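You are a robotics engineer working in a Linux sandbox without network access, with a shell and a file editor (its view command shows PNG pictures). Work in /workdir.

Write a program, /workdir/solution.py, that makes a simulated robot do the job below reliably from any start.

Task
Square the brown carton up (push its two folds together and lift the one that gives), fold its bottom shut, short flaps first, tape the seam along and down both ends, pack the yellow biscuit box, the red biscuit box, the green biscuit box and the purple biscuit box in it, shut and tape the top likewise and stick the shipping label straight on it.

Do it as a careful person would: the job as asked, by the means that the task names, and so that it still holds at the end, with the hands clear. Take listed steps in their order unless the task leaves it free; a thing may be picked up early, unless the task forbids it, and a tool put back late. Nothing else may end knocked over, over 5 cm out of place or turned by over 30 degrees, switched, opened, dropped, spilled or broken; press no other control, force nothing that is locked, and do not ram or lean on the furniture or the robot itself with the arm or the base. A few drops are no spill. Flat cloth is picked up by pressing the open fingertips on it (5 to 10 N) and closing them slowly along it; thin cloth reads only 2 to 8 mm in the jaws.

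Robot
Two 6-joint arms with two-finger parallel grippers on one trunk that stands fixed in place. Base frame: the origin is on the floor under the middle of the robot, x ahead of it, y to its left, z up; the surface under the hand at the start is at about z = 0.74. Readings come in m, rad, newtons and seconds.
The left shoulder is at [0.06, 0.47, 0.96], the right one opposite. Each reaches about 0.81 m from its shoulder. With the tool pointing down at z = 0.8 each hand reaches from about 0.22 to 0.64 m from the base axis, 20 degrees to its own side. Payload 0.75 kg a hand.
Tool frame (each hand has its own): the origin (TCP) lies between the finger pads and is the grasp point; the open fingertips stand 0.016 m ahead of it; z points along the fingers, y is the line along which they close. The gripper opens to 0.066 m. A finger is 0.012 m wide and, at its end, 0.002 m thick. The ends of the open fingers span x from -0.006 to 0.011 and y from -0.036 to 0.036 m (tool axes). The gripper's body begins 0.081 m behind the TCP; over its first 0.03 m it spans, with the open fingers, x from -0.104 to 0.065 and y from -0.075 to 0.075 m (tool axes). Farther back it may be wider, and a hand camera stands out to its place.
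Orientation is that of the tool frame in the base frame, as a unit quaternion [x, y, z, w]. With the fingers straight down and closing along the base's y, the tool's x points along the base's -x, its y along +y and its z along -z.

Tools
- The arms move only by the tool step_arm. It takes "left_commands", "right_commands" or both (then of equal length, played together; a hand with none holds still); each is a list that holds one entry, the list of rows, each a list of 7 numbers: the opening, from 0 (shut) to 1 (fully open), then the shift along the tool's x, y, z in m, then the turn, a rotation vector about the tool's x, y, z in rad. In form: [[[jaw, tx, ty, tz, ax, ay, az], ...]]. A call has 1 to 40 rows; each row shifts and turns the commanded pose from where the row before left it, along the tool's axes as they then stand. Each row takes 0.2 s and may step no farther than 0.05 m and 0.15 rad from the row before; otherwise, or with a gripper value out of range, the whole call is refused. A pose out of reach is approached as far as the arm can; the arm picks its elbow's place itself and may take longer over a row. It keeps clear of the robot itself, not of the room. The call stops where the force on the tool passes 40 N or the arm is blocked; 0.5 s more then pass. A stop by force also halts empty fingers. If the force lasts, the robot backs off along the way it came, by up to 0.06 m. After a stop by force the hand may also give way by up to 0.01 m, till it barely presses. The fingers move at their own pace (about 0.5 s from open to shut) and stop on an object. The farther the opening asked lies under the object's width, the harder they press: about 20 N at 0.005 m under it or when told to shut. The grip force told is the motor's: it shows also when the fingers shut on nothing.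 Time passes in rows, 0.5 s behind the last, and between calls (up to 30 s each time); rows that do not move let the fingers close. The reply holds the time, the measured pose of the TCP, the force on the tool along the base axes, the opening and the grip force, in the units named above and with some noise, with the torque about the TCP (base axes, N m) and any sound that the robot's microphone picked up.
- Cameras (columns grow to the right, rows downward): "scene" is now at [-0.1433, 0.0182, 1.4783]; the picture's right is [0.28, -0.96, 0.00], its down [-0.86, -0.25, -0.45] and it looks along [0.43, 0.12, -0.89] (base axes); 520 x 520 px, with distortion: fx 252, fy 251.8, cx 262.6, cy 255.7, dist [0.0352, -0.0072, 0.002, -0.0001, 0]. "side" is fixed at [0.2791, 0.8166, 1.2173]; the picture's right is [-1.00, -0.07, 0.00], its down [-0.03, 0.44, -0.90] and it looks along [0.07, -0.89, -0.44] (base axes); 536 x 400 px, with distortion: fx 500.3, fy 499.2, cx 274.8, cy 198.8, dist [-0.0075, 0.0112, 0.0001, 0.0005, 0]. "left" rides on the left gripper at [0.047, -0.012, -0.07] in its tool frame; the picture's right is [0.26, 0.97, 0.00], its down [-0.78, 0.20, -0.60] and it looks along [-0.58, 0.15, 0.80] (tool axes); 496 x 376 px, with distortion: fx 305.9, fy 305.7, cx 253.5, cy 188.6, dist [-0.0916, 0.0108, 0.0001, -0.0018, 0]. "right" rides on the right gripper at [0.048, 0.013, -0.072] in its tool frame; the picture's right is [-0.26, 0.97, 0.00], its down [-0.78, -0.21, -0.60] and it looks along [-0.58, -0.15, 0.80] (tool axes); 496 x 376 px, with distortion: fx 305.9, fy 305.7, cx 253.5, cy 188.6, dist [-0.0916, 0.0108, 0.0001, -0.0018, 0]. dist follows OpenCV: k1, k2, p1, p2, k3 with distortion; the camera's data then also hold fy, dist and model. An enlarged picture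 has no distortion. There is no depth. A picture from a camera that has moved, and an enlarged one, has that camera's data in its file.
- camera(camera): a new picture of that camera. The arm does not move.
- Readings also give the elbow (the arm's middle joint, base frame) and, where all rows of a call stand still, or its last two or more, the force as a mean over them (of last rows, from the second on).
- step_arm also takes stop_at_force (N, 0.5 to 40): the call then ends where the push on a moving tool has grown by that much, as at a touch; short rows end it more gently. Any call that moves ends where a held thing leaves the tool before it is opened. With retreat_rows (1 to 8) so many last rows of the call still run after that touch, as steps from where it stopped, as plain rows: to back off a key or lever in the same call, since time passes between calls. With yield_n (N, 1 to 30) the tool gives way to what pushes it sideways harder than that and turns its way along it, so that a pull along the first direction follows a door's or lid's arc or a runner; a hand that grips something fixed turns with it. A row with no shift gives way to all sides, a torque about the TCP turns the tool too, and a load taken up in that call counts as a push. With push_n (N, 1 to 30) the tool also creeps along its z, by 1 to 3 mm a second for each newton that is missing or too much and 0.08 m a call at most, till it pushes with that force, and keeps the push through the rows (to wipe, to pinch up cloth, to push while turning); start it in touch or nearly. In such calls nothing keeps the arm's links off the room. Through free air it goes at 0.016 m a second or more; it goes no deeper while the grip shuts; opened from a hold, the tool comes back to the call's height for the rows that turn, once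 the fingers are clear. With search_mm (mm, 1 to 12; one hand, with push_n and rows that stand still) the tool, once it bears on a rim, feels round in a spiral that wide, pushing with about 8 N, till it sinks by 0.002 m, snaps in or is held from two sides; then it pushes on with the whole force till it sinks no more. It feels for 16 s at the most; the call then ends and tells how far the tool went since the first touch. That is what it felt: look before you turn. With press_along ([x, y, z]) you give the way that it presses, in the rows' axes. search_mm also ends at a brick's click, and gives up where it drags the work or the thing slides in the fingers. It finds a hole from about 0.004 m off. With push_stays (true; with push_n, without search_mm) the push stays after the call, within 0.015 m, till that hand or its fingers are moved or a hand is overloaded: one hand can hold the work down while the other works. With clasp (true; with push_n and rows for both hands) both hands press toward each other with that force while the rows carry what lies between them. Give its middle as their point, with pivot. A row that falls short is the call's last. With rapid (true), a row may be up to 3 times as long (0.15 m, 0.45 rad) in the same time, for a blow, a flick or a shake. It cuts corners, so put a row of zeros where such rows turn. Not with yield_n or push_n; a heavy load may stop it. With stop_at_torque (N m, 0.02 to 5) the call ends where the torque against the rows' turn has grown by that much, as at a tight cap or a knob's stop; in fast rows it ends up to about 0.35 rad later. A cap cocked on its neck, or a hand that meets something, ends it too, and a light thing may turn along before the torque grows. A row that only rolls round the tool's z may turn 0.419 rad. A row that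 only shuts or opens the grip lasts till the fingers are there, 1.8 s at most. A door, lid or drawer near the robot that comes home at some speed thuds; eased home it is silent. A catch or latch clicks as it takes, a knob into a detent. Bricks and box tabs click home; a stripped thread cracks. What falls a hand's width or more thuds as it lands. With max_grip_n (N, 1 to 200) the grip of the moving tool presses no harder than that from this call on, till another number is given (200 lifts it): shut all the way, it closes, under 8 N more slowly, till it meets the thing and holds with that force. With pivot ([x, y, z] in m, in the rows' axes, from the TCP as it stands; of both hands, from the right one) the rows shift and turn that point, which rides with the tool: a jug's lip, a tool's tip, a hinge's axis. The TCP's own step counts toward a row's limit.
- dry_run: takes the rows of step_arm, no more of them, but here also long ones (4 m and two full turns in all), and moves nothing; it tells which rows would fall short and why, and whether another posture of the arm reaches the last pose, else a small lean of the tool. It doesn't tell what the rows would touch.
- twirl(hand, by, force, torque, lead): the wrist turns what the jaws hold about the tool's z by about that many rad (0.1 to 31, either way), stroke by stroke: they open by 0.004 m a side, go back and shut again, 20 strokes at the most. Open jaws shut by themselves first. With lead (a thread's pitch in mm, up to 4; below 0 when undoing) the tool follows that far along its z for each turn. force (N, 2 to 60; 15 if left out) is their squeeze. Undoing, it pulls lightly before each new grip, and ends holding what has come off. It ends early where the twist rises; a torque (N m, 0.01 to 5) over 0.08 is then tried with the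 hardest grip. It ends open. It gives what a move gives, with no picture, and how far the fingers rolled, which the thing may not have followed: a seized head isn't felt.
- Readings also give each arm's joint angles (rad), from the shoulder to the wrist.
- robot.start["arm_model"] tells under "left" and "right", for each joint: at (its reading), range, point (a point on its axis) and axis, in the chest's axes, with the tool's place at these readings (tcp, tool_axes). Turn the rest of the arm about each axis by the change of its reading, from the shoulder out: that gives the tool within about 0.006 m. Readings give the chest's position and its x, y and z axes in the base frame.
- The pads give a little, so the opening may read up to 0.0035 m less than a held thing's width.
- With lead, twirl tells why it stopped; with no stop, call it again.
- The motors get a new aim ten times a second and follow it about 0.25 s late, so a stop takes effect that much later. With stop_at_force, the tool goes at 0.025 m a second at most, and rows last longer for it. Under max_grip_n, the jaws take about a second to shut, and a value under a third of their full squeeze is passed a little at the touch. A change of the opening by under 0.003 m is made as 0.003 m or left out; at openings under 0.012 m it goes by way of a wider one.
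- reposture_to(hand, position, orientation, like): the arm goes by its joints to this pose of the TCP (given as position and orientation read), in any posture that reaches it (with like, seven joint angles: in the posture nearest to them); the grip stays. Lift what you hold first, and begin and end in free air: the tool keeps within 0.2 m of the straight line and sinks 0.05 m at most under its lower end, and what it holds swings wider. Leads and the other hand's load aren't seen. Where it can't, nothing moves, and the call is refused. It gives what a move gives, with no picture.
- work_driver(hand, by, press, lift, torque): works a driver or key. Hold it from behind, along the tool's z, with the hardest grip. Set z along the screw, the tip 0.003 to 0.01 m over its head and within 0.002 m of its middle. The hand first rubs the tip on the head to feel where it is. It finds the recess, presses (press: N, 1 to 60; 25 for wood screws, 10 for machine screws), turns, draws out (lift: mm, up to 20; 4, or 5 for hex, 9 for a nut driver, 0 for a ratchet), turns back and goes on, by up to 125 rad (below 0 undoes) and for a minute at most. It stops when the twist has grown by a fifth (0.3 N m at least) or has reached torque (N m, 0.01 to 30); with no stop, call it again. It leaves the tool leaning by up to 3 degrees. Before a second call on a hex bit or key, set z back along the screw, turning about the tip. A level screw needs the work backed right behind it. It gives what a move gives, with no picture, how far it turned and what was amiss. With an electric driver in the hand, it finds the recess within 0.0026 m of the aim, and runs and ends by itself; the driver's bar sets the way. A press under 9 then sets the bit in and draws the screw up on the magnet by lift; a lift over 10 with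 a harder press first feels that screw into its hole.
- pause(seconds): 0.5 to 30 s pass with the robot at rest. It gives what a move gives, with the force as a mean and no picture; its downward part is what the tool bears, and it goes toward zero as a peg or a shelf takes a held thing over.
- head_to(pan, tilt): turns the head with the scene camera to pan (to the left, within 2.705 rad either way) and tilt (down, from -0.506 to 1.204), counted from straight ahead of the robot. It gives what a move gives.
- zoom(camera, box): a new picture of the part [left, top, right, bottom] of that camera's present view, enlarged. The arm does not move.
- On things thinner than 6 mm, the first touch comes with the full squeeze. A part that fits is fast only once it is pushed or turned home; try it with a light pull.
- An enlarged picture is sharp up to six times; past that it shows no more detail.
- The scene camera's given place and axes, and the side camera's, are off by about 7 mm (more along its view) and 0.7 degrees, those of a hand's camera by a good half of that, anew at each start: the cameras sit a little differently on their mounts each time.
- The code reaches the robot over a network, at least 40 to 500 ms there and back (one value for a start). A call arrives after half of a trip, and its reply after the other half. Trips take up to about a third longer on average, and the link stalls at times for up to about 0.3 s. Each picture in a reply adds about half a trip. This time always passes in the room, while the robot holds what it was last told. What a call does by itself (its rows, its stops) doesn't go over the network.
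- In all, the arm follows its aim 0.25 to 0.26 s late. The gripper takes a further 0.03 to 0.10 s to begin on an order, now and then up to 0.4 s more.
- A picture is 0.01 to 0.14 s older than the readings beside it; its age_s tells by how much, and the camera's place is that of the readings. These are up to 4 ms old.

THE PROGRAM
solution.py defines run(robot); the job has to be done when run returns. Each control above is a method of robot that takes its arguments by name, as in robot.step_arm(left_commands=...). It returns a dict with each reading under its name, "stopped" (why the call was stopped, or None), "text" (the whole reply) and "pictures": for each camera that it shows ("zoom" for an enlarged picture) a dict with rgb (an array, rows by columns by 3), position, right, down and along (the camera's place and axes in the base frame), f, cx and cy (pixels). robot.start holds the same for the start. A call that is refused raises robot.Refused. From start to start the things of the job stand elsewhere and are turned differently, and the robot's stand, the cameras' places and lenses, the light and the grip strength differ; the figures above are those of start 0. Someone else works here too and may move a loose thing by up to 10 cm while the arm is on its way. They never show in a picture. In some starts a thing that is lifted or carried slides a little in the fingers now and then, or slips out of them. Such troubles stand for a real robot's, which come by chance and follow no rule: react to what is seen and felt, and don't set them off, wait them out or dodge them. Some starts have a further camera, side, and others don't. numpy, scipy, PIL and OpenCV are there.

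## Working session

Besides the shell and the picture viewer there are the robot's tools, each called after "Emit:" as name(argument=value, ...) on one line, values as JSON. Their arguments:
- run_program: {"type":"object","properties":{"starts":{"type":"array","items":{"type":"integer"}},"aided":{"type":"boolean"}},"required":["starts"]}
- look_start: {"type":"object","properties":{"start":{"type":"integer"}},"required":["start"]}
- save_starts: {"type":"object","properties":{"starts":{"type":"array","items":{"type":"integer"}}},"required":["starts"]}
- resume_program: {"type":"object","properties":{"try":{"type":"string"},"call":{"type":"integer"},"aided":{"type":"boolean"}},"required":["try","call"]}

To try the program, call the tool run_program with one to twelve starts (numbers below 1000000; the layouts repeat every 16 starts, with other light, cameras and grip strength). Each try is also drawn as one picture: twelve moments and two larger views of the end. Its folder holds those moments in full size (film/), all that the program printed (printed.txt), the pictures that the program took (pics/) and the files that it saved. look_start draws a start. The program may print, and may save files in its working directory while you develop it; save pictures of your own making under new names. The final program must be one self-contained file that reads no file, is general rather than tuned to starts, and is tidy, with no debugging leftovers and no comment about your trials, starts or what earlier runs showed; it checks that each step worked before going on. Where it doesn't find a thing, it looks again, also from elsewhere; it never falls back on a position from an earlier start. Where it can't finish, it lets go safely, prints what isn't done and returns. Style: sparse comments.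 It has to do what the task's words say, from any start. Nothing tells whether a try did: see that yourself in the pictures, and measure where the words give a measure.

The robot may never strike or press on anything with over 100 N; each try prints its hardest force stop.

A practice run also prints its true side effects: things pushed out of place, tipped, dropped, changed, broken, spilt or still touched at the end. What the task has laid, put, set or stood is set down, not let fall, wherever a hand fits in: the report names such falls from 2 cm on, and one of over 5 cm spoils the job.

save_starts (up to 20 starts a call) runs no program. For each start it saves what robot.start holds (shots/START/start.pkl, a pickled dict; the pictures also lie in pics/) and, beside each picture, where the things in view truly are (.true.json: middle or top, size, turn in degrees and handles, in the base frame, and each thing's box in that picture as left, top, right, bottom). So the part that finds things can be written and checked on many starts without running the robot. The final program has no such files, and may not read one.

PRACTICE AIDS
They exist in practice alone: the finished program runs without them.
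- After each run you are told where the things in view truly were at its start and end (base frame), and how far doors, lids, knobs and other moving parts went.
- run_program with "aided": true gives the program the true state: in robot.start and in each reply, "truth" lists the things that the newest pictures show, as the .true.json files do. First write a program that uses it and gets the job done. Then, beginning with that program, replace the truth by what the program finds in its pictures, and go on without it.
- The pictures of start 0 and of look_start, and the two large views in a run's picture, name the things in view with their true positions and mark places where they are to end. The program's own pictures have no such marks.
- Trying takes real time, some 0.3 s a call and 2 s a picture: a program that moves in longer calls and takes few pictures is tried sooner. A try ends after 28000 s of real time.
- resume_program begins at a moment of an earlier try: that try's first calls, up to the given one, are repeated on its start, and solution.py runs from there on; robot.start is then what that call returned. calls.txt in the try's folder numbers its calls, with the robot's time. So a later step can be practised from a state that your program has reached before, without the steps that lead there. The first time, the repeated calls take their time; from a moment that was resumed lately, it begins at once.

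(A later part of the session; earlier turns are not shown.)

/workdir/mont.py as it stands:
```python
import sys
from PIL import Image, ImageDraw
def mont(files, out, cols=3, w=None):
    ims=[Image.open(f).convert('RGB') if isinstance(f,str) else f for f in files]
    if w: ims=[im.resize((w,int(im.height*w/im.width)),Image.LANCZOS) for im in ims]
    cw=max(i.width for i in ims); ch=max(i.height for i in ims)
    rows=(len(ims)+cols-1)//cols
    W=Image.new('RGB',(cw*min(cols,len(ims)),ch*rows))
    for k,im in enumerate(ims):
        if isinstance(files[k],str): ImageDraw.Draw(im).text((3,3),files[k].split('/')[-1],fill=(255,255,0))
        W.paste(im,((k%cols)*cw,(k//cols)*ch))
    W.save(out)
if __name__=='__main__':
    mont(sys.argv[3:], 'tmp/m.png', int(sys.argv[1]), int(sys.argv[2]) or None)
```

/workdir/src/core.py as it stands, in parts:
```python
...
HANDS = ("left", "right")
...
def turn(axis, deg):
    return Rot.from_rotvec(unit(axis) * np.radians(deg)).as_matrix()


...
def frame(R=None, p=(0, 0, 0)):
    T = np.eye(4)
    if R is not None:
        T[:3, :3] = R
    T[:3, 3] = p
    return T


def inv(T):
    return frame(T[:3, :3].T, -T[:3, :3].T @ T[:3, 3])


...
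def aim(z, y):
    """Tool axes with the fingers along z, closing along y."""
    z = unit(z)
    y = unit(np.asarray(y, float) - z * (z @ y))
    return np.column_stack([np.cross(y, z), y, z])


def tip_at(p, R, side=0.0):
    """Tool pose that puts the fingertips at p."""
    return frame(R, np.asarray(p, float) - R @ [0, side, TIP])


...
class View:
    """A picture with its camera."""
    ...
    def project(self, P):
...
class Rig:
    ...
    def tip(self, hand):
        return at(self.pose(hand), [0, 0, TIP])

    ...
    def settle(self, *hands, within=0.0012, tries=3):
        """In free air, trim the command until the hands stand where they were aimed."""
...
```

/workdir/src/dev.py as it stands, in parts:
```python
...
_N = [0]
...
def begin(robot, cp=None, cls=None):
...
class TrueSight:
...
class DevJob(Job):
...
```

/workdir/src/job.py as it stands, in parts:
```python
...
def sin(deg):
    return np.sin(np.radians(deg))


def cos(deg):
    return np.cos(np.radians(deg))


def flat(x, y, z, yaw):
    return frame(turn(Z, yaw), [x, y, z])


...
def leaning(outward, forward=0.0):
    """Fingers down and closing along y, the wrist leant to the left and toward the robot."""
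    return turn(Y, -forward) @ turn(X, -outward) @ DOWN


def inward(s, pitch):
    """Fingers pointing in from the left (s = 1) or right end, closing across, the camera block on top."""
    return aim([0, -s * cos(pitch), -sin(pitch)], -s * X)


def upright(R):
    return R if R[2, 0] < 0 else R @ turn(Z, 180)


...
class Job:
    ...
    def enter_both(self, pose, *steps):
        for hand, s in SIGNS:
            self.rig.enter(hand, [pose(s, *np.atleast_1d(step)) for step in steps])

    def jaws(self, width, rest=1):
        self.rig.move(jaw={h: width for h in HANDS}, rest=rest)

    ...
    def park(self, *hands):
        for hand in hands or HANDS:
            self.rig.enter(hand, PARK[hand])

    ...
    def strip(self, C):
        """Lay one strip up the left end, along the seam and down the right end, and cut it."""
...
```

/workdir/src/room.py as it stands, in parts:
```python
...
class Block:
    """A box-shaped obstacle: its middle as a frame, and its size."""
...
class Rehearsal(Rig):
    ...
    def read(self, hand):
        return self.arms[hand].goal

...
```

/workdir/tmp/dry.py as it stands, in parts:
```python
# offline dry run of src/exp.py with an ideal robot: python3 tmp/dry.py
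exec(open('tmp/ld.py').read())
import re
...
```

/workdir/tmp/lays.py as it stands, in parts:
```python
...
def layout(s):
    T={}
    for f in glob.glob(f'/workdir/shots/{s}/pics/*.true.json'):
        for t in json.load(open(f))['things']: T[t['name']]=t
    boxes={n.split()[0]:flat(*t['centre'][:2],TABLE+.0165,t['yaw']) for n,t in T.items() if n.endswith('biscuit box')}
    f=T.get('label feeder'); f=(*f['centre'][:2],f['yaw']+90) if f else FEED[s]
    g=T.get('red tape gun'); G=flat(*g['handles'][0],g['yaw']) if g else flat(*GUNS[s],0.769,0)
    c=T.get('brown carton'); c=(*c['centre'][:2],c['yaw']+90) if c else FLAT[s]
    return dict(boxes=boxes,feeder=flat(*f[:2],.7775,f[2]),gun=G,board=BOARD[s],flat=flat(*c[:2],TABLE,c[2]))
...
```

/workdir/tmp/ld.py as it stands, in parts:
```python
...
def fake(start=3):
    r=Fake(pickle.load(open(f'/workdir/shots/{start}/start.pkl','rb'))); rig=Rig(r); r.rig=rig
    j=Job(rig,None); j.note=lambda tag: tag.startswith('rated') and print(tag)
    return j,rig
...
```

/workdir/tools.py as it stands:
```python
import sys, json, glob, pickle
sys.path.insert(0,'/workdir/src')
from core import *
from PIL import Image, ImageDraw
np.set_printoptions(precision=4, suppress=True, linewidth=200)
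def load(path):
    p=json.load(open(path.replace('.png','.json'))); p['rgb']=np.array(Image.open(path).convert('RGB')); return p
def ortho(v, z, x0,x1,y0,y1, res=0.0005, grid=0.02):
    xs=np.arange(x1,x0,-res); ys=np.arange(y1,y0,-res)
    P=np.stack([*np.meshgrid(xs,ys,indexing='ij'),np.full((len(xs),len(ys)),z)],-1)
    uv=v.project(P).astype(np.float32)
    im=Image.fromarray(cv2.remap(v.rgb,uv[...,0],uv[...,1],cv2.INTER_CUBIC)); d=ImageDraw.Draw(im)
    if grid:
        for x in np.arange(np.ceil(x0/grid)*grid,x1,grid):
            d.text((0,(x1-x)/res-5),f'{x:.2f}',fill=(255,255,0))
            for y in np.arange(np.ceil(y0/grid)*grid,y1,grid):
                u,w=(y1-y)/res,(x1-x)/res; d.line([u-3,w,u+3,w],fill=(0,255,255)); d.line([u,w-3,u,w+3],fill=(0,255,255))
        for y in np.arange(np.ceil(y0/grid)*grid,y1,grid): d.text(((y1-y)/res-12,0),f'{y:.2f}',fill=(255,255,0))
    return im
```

View /workdir/tmp/m.png

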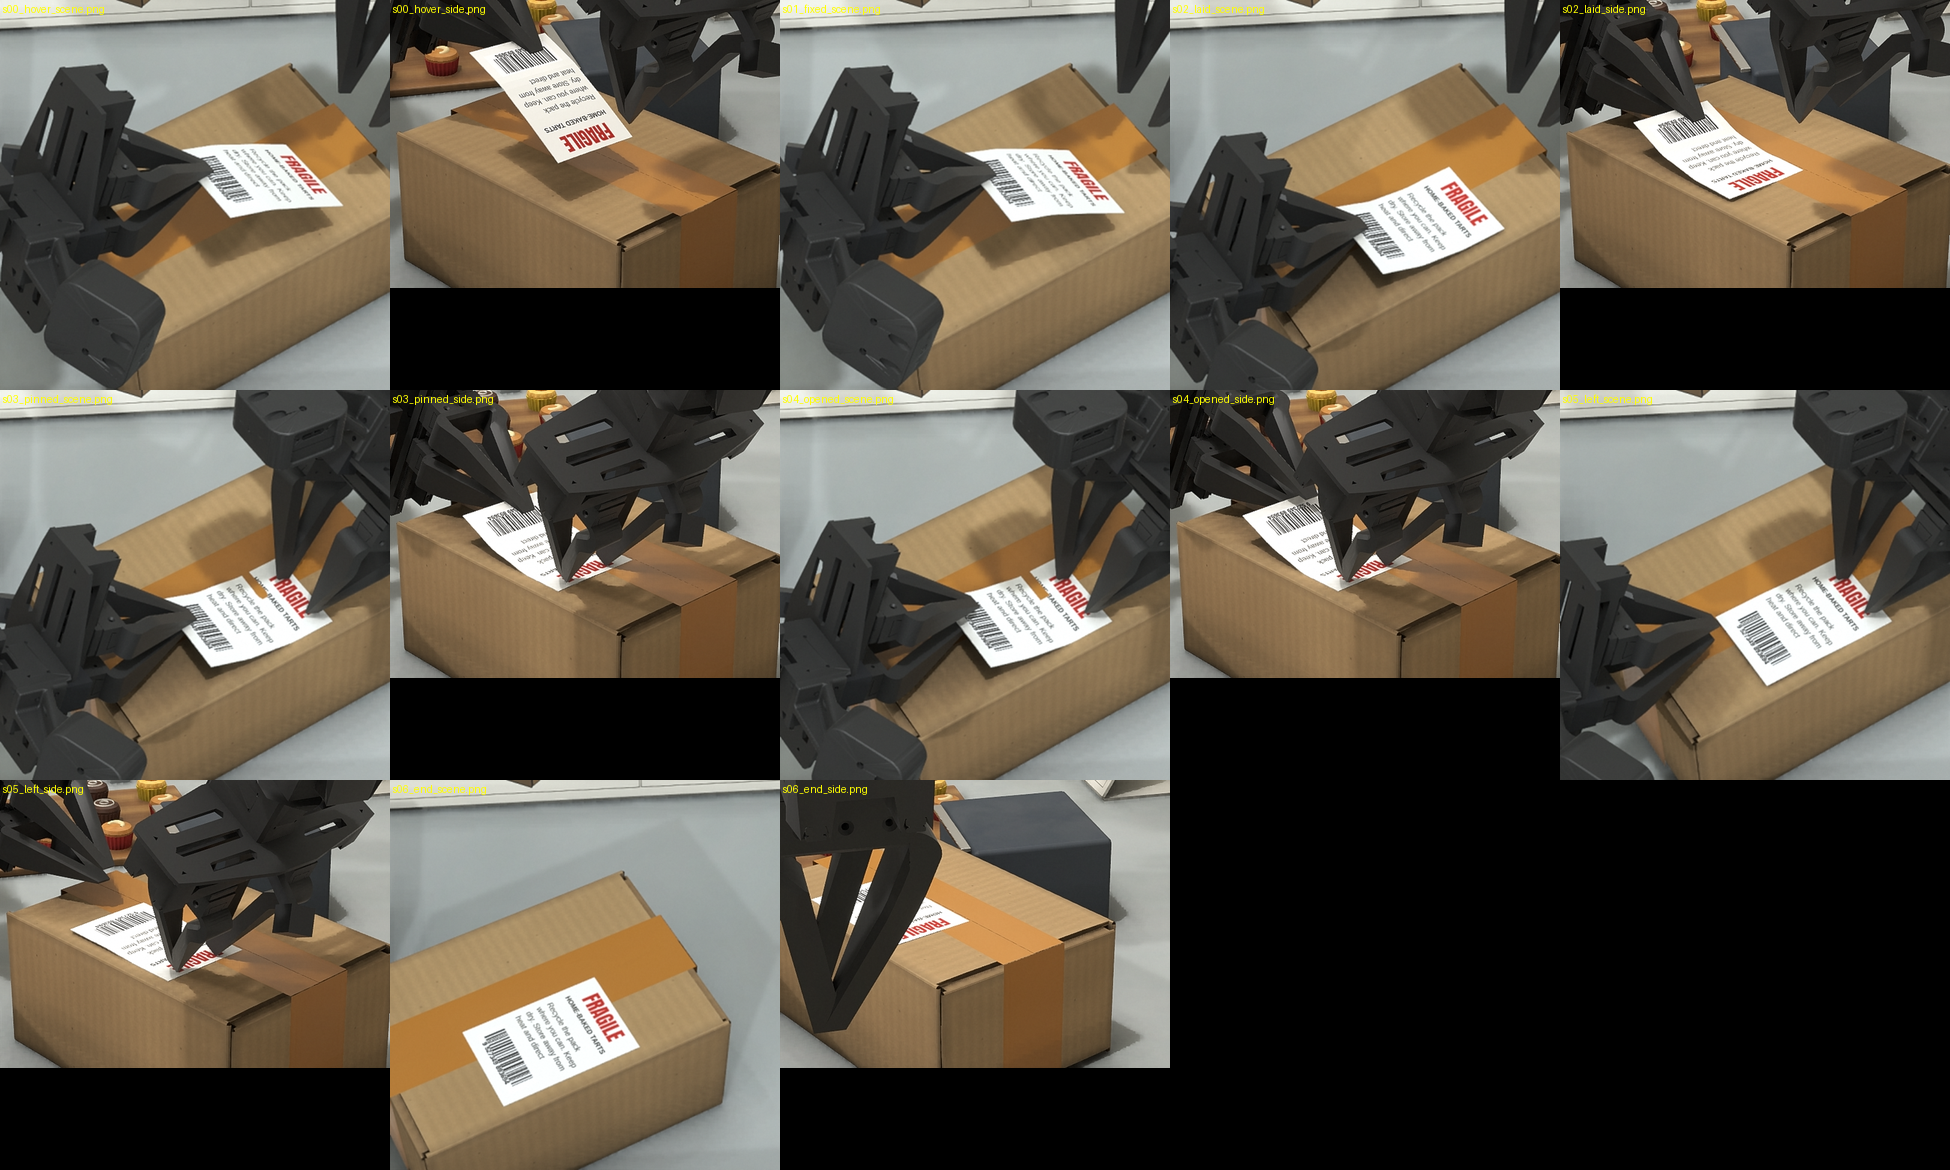

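```bash
cd /workdir
cat > tmp/t2.py <<'EOF'
from tools import *
import itertools
def corners(t):
    c=np.array(list(itertools.product((-.5,.5),repeat=3)))*t['size']; return c@turn(Z,t['yaw']).T+t['centre']
def bbox(v,t):
    uv=v.project(corners(t)); return np.r_[uv.min(0),uv.max(0)]
for s in (0,1,2,3,4,5,19,35):
  for cam in ('scene','left','right'):
    p=f'shots/{s}/pics/000_{cam}.png'; pic=load(p); H,W=pic['rgb'].shape[:2]
    T=[t for t in json.load(open(p.replace('.png','.true.json')))['things'] if ('biscuit' in t['name'] or 'label' in t['name']) and 'box' in t]
    T=[t for t in T if t['box'][0]>1 and t['box'][1]>1 and t['box'][2]<W-2 and t['box'][3]<H-2]
    if len(T)<3: continue
    def res(x):
        v=View(pic,frame(Rot.from_rotvec(x[:3]).as_matrix(),x[3:])); return np.concatenate([bbox(v,t)-t['box'] for t in T])
    r=least_squares(res,np.zeros(6))
    print(s,cam,len(T),'rms0 %.1f'%np.sqrt((res(np.zeros(6))**2).mean()),'rms %.2f'%np.sqrt((r.fun**2).mean()),np.degrees(r.x[:3]).round(1),(1000*r.x[3:]).round())
EOF
PYTHONPATH=$PYTHONPATH:/workdir python3 - <<'EOF'
import re
s=open('/workdir/tools.py').read()
s=s.replace("from core import *","exec(open('/workdir/src/core.py').read()+open('/workdir/src/room.py').read())")
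open('/workdir/tools.py','w').write(s)
EOF
(echo "exec(open('/workdir/tools.py').read())"; tail -n +2 tmp/t2.py) > tmp/t2b.py; python3 tmp/t2b.py; python3 mont.py 4 480 shots/{1,2,5,6,9,10,12,35}/pics/000_scene.png
```

```text
0 scene 6 rms0 2.0 rms 0.63 [ 0.4 -0.6 -0.4] [ 2.  4. -2.]
0 left 5 rms0 19.5 rms 17.18 [ 4.3  0.2 -4. ] [  4.  25. -19.]
1 scene 6 rms0 1.3 rms 0.45 [-0.6 -1.9  0.1] [35. -3. -9.]
1 left 4 rms0 8.4 rms 3.72 [ 5.9  2.2 -3.1] [ -4.  36. -22.]
1 right 4 rms0 19.4 rms 18.48 [-4.8 11.2  6. ] [-73. -50.  50.]
2 scene 6 rms0 2.4 rms 0.65 [-1.4 -1.1 -0.3] [ 11. -16. -15.]
2 left 4 rms0 17.5 rms 8.61 [ 8.6 -8.6  4.7] [59. 47. -2.]
2 right 3 rms0 10.5 rms 3.41 [-5.3 16.6 -0.7] [-112.  -48.   43.]
3 scene 5 rms0 2.7 rms 0.39 [ 0.4 -0.2 -0.6] [-14.   8.  -9.]
3 left 3 rms0 4.8 rms 0.97 [ 0.3 -2.2 -1.1] [15. -7. -1.]
3 right 3 rms0 8.1 rms 2.45 [14.6  2.8 -3.3] [-27. 112. -23.]
4 scene 6 rms0 1.5 rms 0.50 [ 0.5 -1.6 -0.1] [ 35.  13. -11.]
4 left 3 rms0 9.8 rms 1.99 [-0.3  1.3 -0.1] [-22.   3. -12.]
5 scene 6 rms0 2.0 rms 0.61 [-2.  -1.9 -0. ] [ 40. -42. -12.]
5 left 4 rms0 18.0 rms 4.50 [ 7.1 -2.4 -1.9] [ 24.  19. -14.]
5 right 4 rms0 17.8 rms 10.63 [-24.6   1.2   5.5] [ -18. -166.   18.]
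19 scene 5 rms0 2.0 rms 0.66 [0.9 5.6 0. ] [-86.  21.   3.]
19 left 4 rms0 14.9 rms 10.99 [-5.6 -2.7 -4.1] [ 11. -51.  -6.]
19 right 3 rms0 7.0 rms 2.39 [15.   1.5 -4. ] [-10. 103. -18.]
35 scene 6 rms0 2.2 rms 0.48 [-0.6 -2.7 -0.5] [ 62. -10.  -9.]
35 left 3 rms0 6.3 rms 1.44 [ 5.6  4.3 -2.3] [-31.  33. -28.]
```

View /workdir/tmp/m.png

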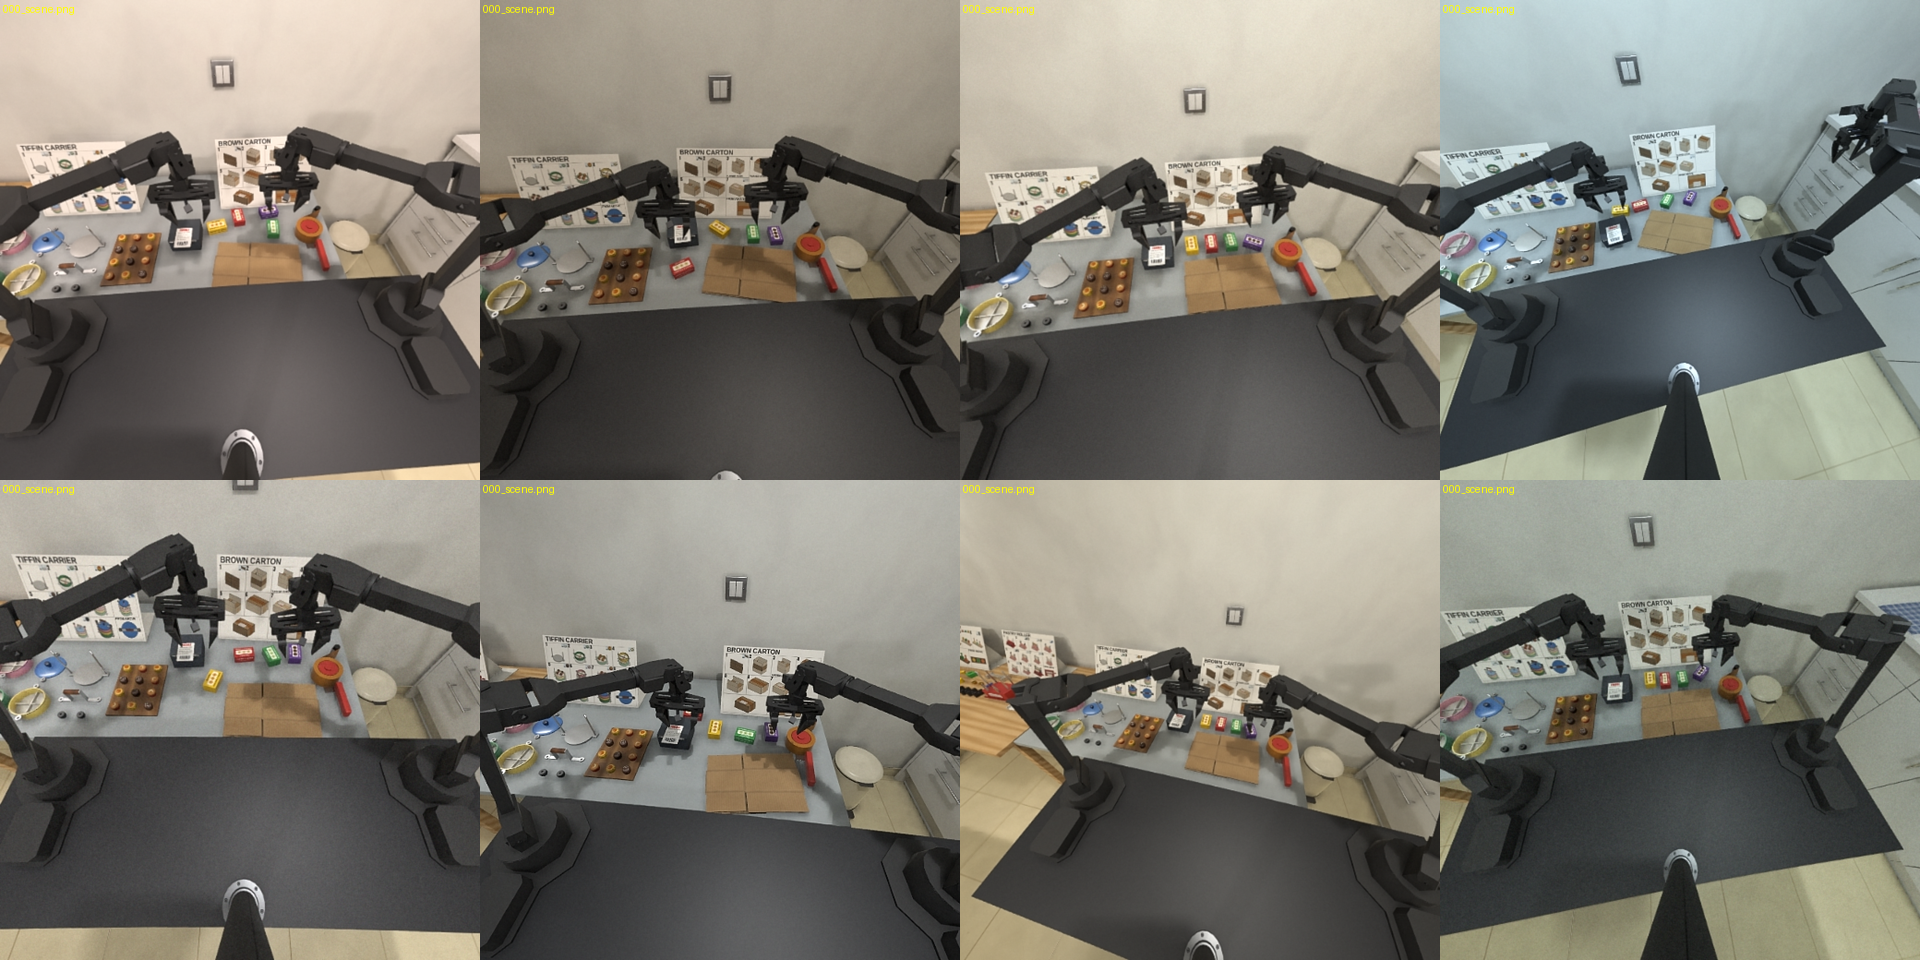

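```bash
cd /workdir && ls runs/079_start3/pics | head -5; python3 - <<'EOF'
import pickle,numpy as np
np.set_printoptions(precision=3,suppress=True)
for s in range(16):
    d=pickle.load(open(f'shots/{s}/start.pkl','rb')); p=d['pictures']['scene']
    print(s,np.array(p['position']),round(p['f']),p['rgb'].shape[:2],np.array(d['head pan, tilt']),'side' in d['pictures'],np.array(d['right_position']),np.array(d['chest position']), round(d['pictures']['left']['f']))
print([k for k in d]); print(p.keys())
EOF
cat >> src/dev.py <<'EOF'
def keep(rig, tag, r, **extra):
    pickle.dump((r, extra), open(f"k{_N[0]:03d}_{tag}.pkl", "wb")); _N[0] += 1
    return r
def zoom_on(rig, cam, P, w):
    v = View(rig._full[cam]); uv = v.project(np.array(P)); H, W = v.rgb.shape[:2]
    s = w * v.K[0, 0] / (inv(v.T) @ [*P, 1])[2]; sy = min(s * H / W, H / 2); s = sy * W / H
    u0 = np.clip(uv[0] - s, 0, W - 2 * s); v0 = np.clip(uv[1] - sy, 0, H - 2 * sy)
    return rig.robot.zoom(camera=cam, box=[int(u0), int(v0), int(u0 + 2 * s), int(v0 + 2 * sy)])
EOF
sed -i 's/^PARK = .*/PARK = {"left": frame(DOWN, [0.27, 0.5, 1.06]), "right": frame(DOWN, [0.27, -0.52, 1.06])}/' src/job.py
cat > src/exp.py <<'EOF'
def go(robot):
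    rig, e = begin(robot); j = DevJob(rig, TrueSight(rig)); dry = False
    rig.room["things"] = Block(flat(0.45, 0, 0.78, 0), [0.55, 1.4, 0.08]); rig.room["board"] = Block(flat(0.7, 0, 0.9, 0), [0.2, 1.4, 0.36])
    j.park()
    rig.reply = rig.robot.head_to(pan=0.0, tilt=1.0)
    rig._full = {}
    for c in ("scene", "side"):
        if c in robot.start["pictures"]:
            rig._full[c] = keep(rig, "full_" + c, rig.robot.camera(camera=c))["pictures"][c]
    for tag, P, w in (("over", (0.42, -0.03, 0.76), 0.5), ("lefthalf", (0.42, 0.15, 0.76), 0.26), ("righthalf", (0.42, -0.24, 0.76), 0.26),
                      ("basel", (0.08, 0.42, 0.833), 0.2), ("baser", (0.08, -0.42, 0.833), 0.2), ("mast", (-0.15, 0, 0.833), 0.12)):
        keep(rig, tag, zoom_on(rig, "scene", P, w))
    if "side" in rig._full: keep(rig, "sideover", zoom_on(rig, "side", (0.42, 0.0, 0.76), 0.28))
    poses = [lambda s: tip_at([0.36, s * 0.11, 0.86], leaning(12 * s, 8)),
             lambda s: tip_at([0.47, s * 0.11, 0.86], leaning(0, 18)),
             lambda s: tip_at([0.36, s * 0.10, 0.9], upright(inward(s, 31.5))),
             lambda s: tip_at([0.34, s * 0.11, 0.88], upright(inward(s, 9))),
             lambda s: tip_at([0.33, s * 0.10, 0.87], aim([cos(41), 0, -sin(41)], -Y)),
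             lambda s: tip_at([0.33, s * 0.17, 0.86], leaning(20 * s, 0))]
    for n, pose in enumerate(poses):
        j.jaws(0.7 if n else 0.0, rest=0); j.enter_both(pose, ()); rig.settle(*HANDS, within=0.002)
        mid = (rig.tip("left") + rig.tip("right")) / 2; st = {k: v for k, v in rig.reply.items() if k not in ("pictures", "truth")}
        for c in rig._full: keep(rig, f"p{n}_{c}", zoom_on(rig, c, mid + 0.02 * Z, 0.2 if c == "scene" else 0.17), state=st)
        if n in (0, 1, 5):
            for h in HANDS: keep(rig, f"p{n}_{h}", rig.robot.camera(camera=h), state=st)
    j.park()
EOF
cat > tmp/t3.py <<'EOF'
exec(open('tmp/ld.py').read())
j,rig=fake(6)
rig.room["things"] = Block(flat(0.45, 0, 0.78, 0), [0.55, 1.4, 0.08]); j.park()
s=open('src/exp.py').read(); exec(s[s.index('    poses ='):s.index('    for n, pose')].strip())
for pose in poses: j.enter_both(pose,())
j.park(); print('ok',rig.robot.rows)
EOF
python3 tmp/t3.py && ./B -n
```

```text
593_zoom.json
593_zoom.png
600_zoom.json
600_zoom.png
601_zoom.json
0 [-0.143  0.018  1.478] 252 (520, 520) [0.279 1.108] True [ 0.282 -0.061  1.057] [ 0.   -0.    0.96] 306
1 [-0.127 -0.005  1.493] 238 (520, 520) [-0.066  0.911] True [ 0.318 -0.155  1.038] [ 0.   -0.    0.96] 306
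2 [-0.123 -0.005  1.498] 252 (520, 520) [-0.063  0.846] True [ 0.318 -0.154  1.053] [0.   0.   0.96] 306
3 [-0.125 -0.013  1.497] 195 (520, 520) [-0.162  0.855] True [ 0.324 -0.14   1.03 ] [-0.    0.    0.96] 306
4 [-0.132  0.014  1.488] 207 (520, 520) [0.19  0.969] True [ 0.43  -0.262  1.002] [0.   0.   0.96] 306
5 [-0.123 -0.009  1.499] 248 (520, 520) [-0.105  0.829] True [ 0.342 -0.239  1.042] [-0.   -0.    0.96] 306
6 [-0.136 -0.016  1.484] 194 (520, 520) [-0.218  1.025] True [ 0.334 -0.708  1.056] [-0.   -0.    0.96] 306
7 [-0.121 -0.003  1.501] 241 (520, 520) [-0.035  0.813] True [ 0.345 -0.236  1.063] [ 0.   -0.    0.96] 306
8 [-0.123  0.001  1.498] 226 (520, 520) [0.016 0.843] True [ 0.328 -0.131  1.045] [-0.   -0.    0.96] 306
9 [-0.135  0.001  1.484] 261 (520, 520) [0.007 1.026] True [ 0.324 -0.139  1.029] [-0.    0.    0.96] 306
10 [-0.119  0.009  1.505] 258 (520, 520) [0.098 0.766] True [ 0.39  -0.147  0.977] [-0.   -0.    0.96] 306
11 [-0.131 -0.019  1.491] 228 (520, 520) [-0.244  0.932] True [ 0.351 -0.303  1.015] [-0.   -0.    0.96] 306
12 [-0.122  0.019  1.503] 196 (520, 520) [0.223 0.791] True [ 0.343 -0.077  0.992] [0.   0.   0.96] 306
13 [-0.136 -0.003  1.483] 246 (520, 520) [-0.04   1.045] True [ 0.303 -0.739  1.027] [ 0.   -0.    0.96] 306
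14 [-0.116  0.     1.51 ] 199 (520, 520) [0.003 0.707] True [ 0.348 -0.049  0.993] [-0.    0.    0.96] 306
15 [-0.129 -0.001  1.49 ] 211 (520, 520) [-0.012  0.942] True [ 0.348 -0.045  0.967] [0.   0.   0.96] 306
['stopped', 'text', 'time_s', 'left_position', 'left_orientation', 'left_ft_force', 'left_torque', 'left_opening', 'left_grip_force', 'left_joint angles', 'left_elbow', 'right_position', 'right_orientation', 'right_ft_force', 'right_torque', 'right_opening', 'right_grip_force', 'right_joint angles', 'right_elbow', 'chest position', 'chest axes', 'head pan, tilt', 'pictures', 'arm_model']
dict_keys(['position', 'right', 'down', 'along', 'f', 'cx', 'cy', 'fy', 'dist', 'model', 'age_s', 'rgb'])
ok 241
```

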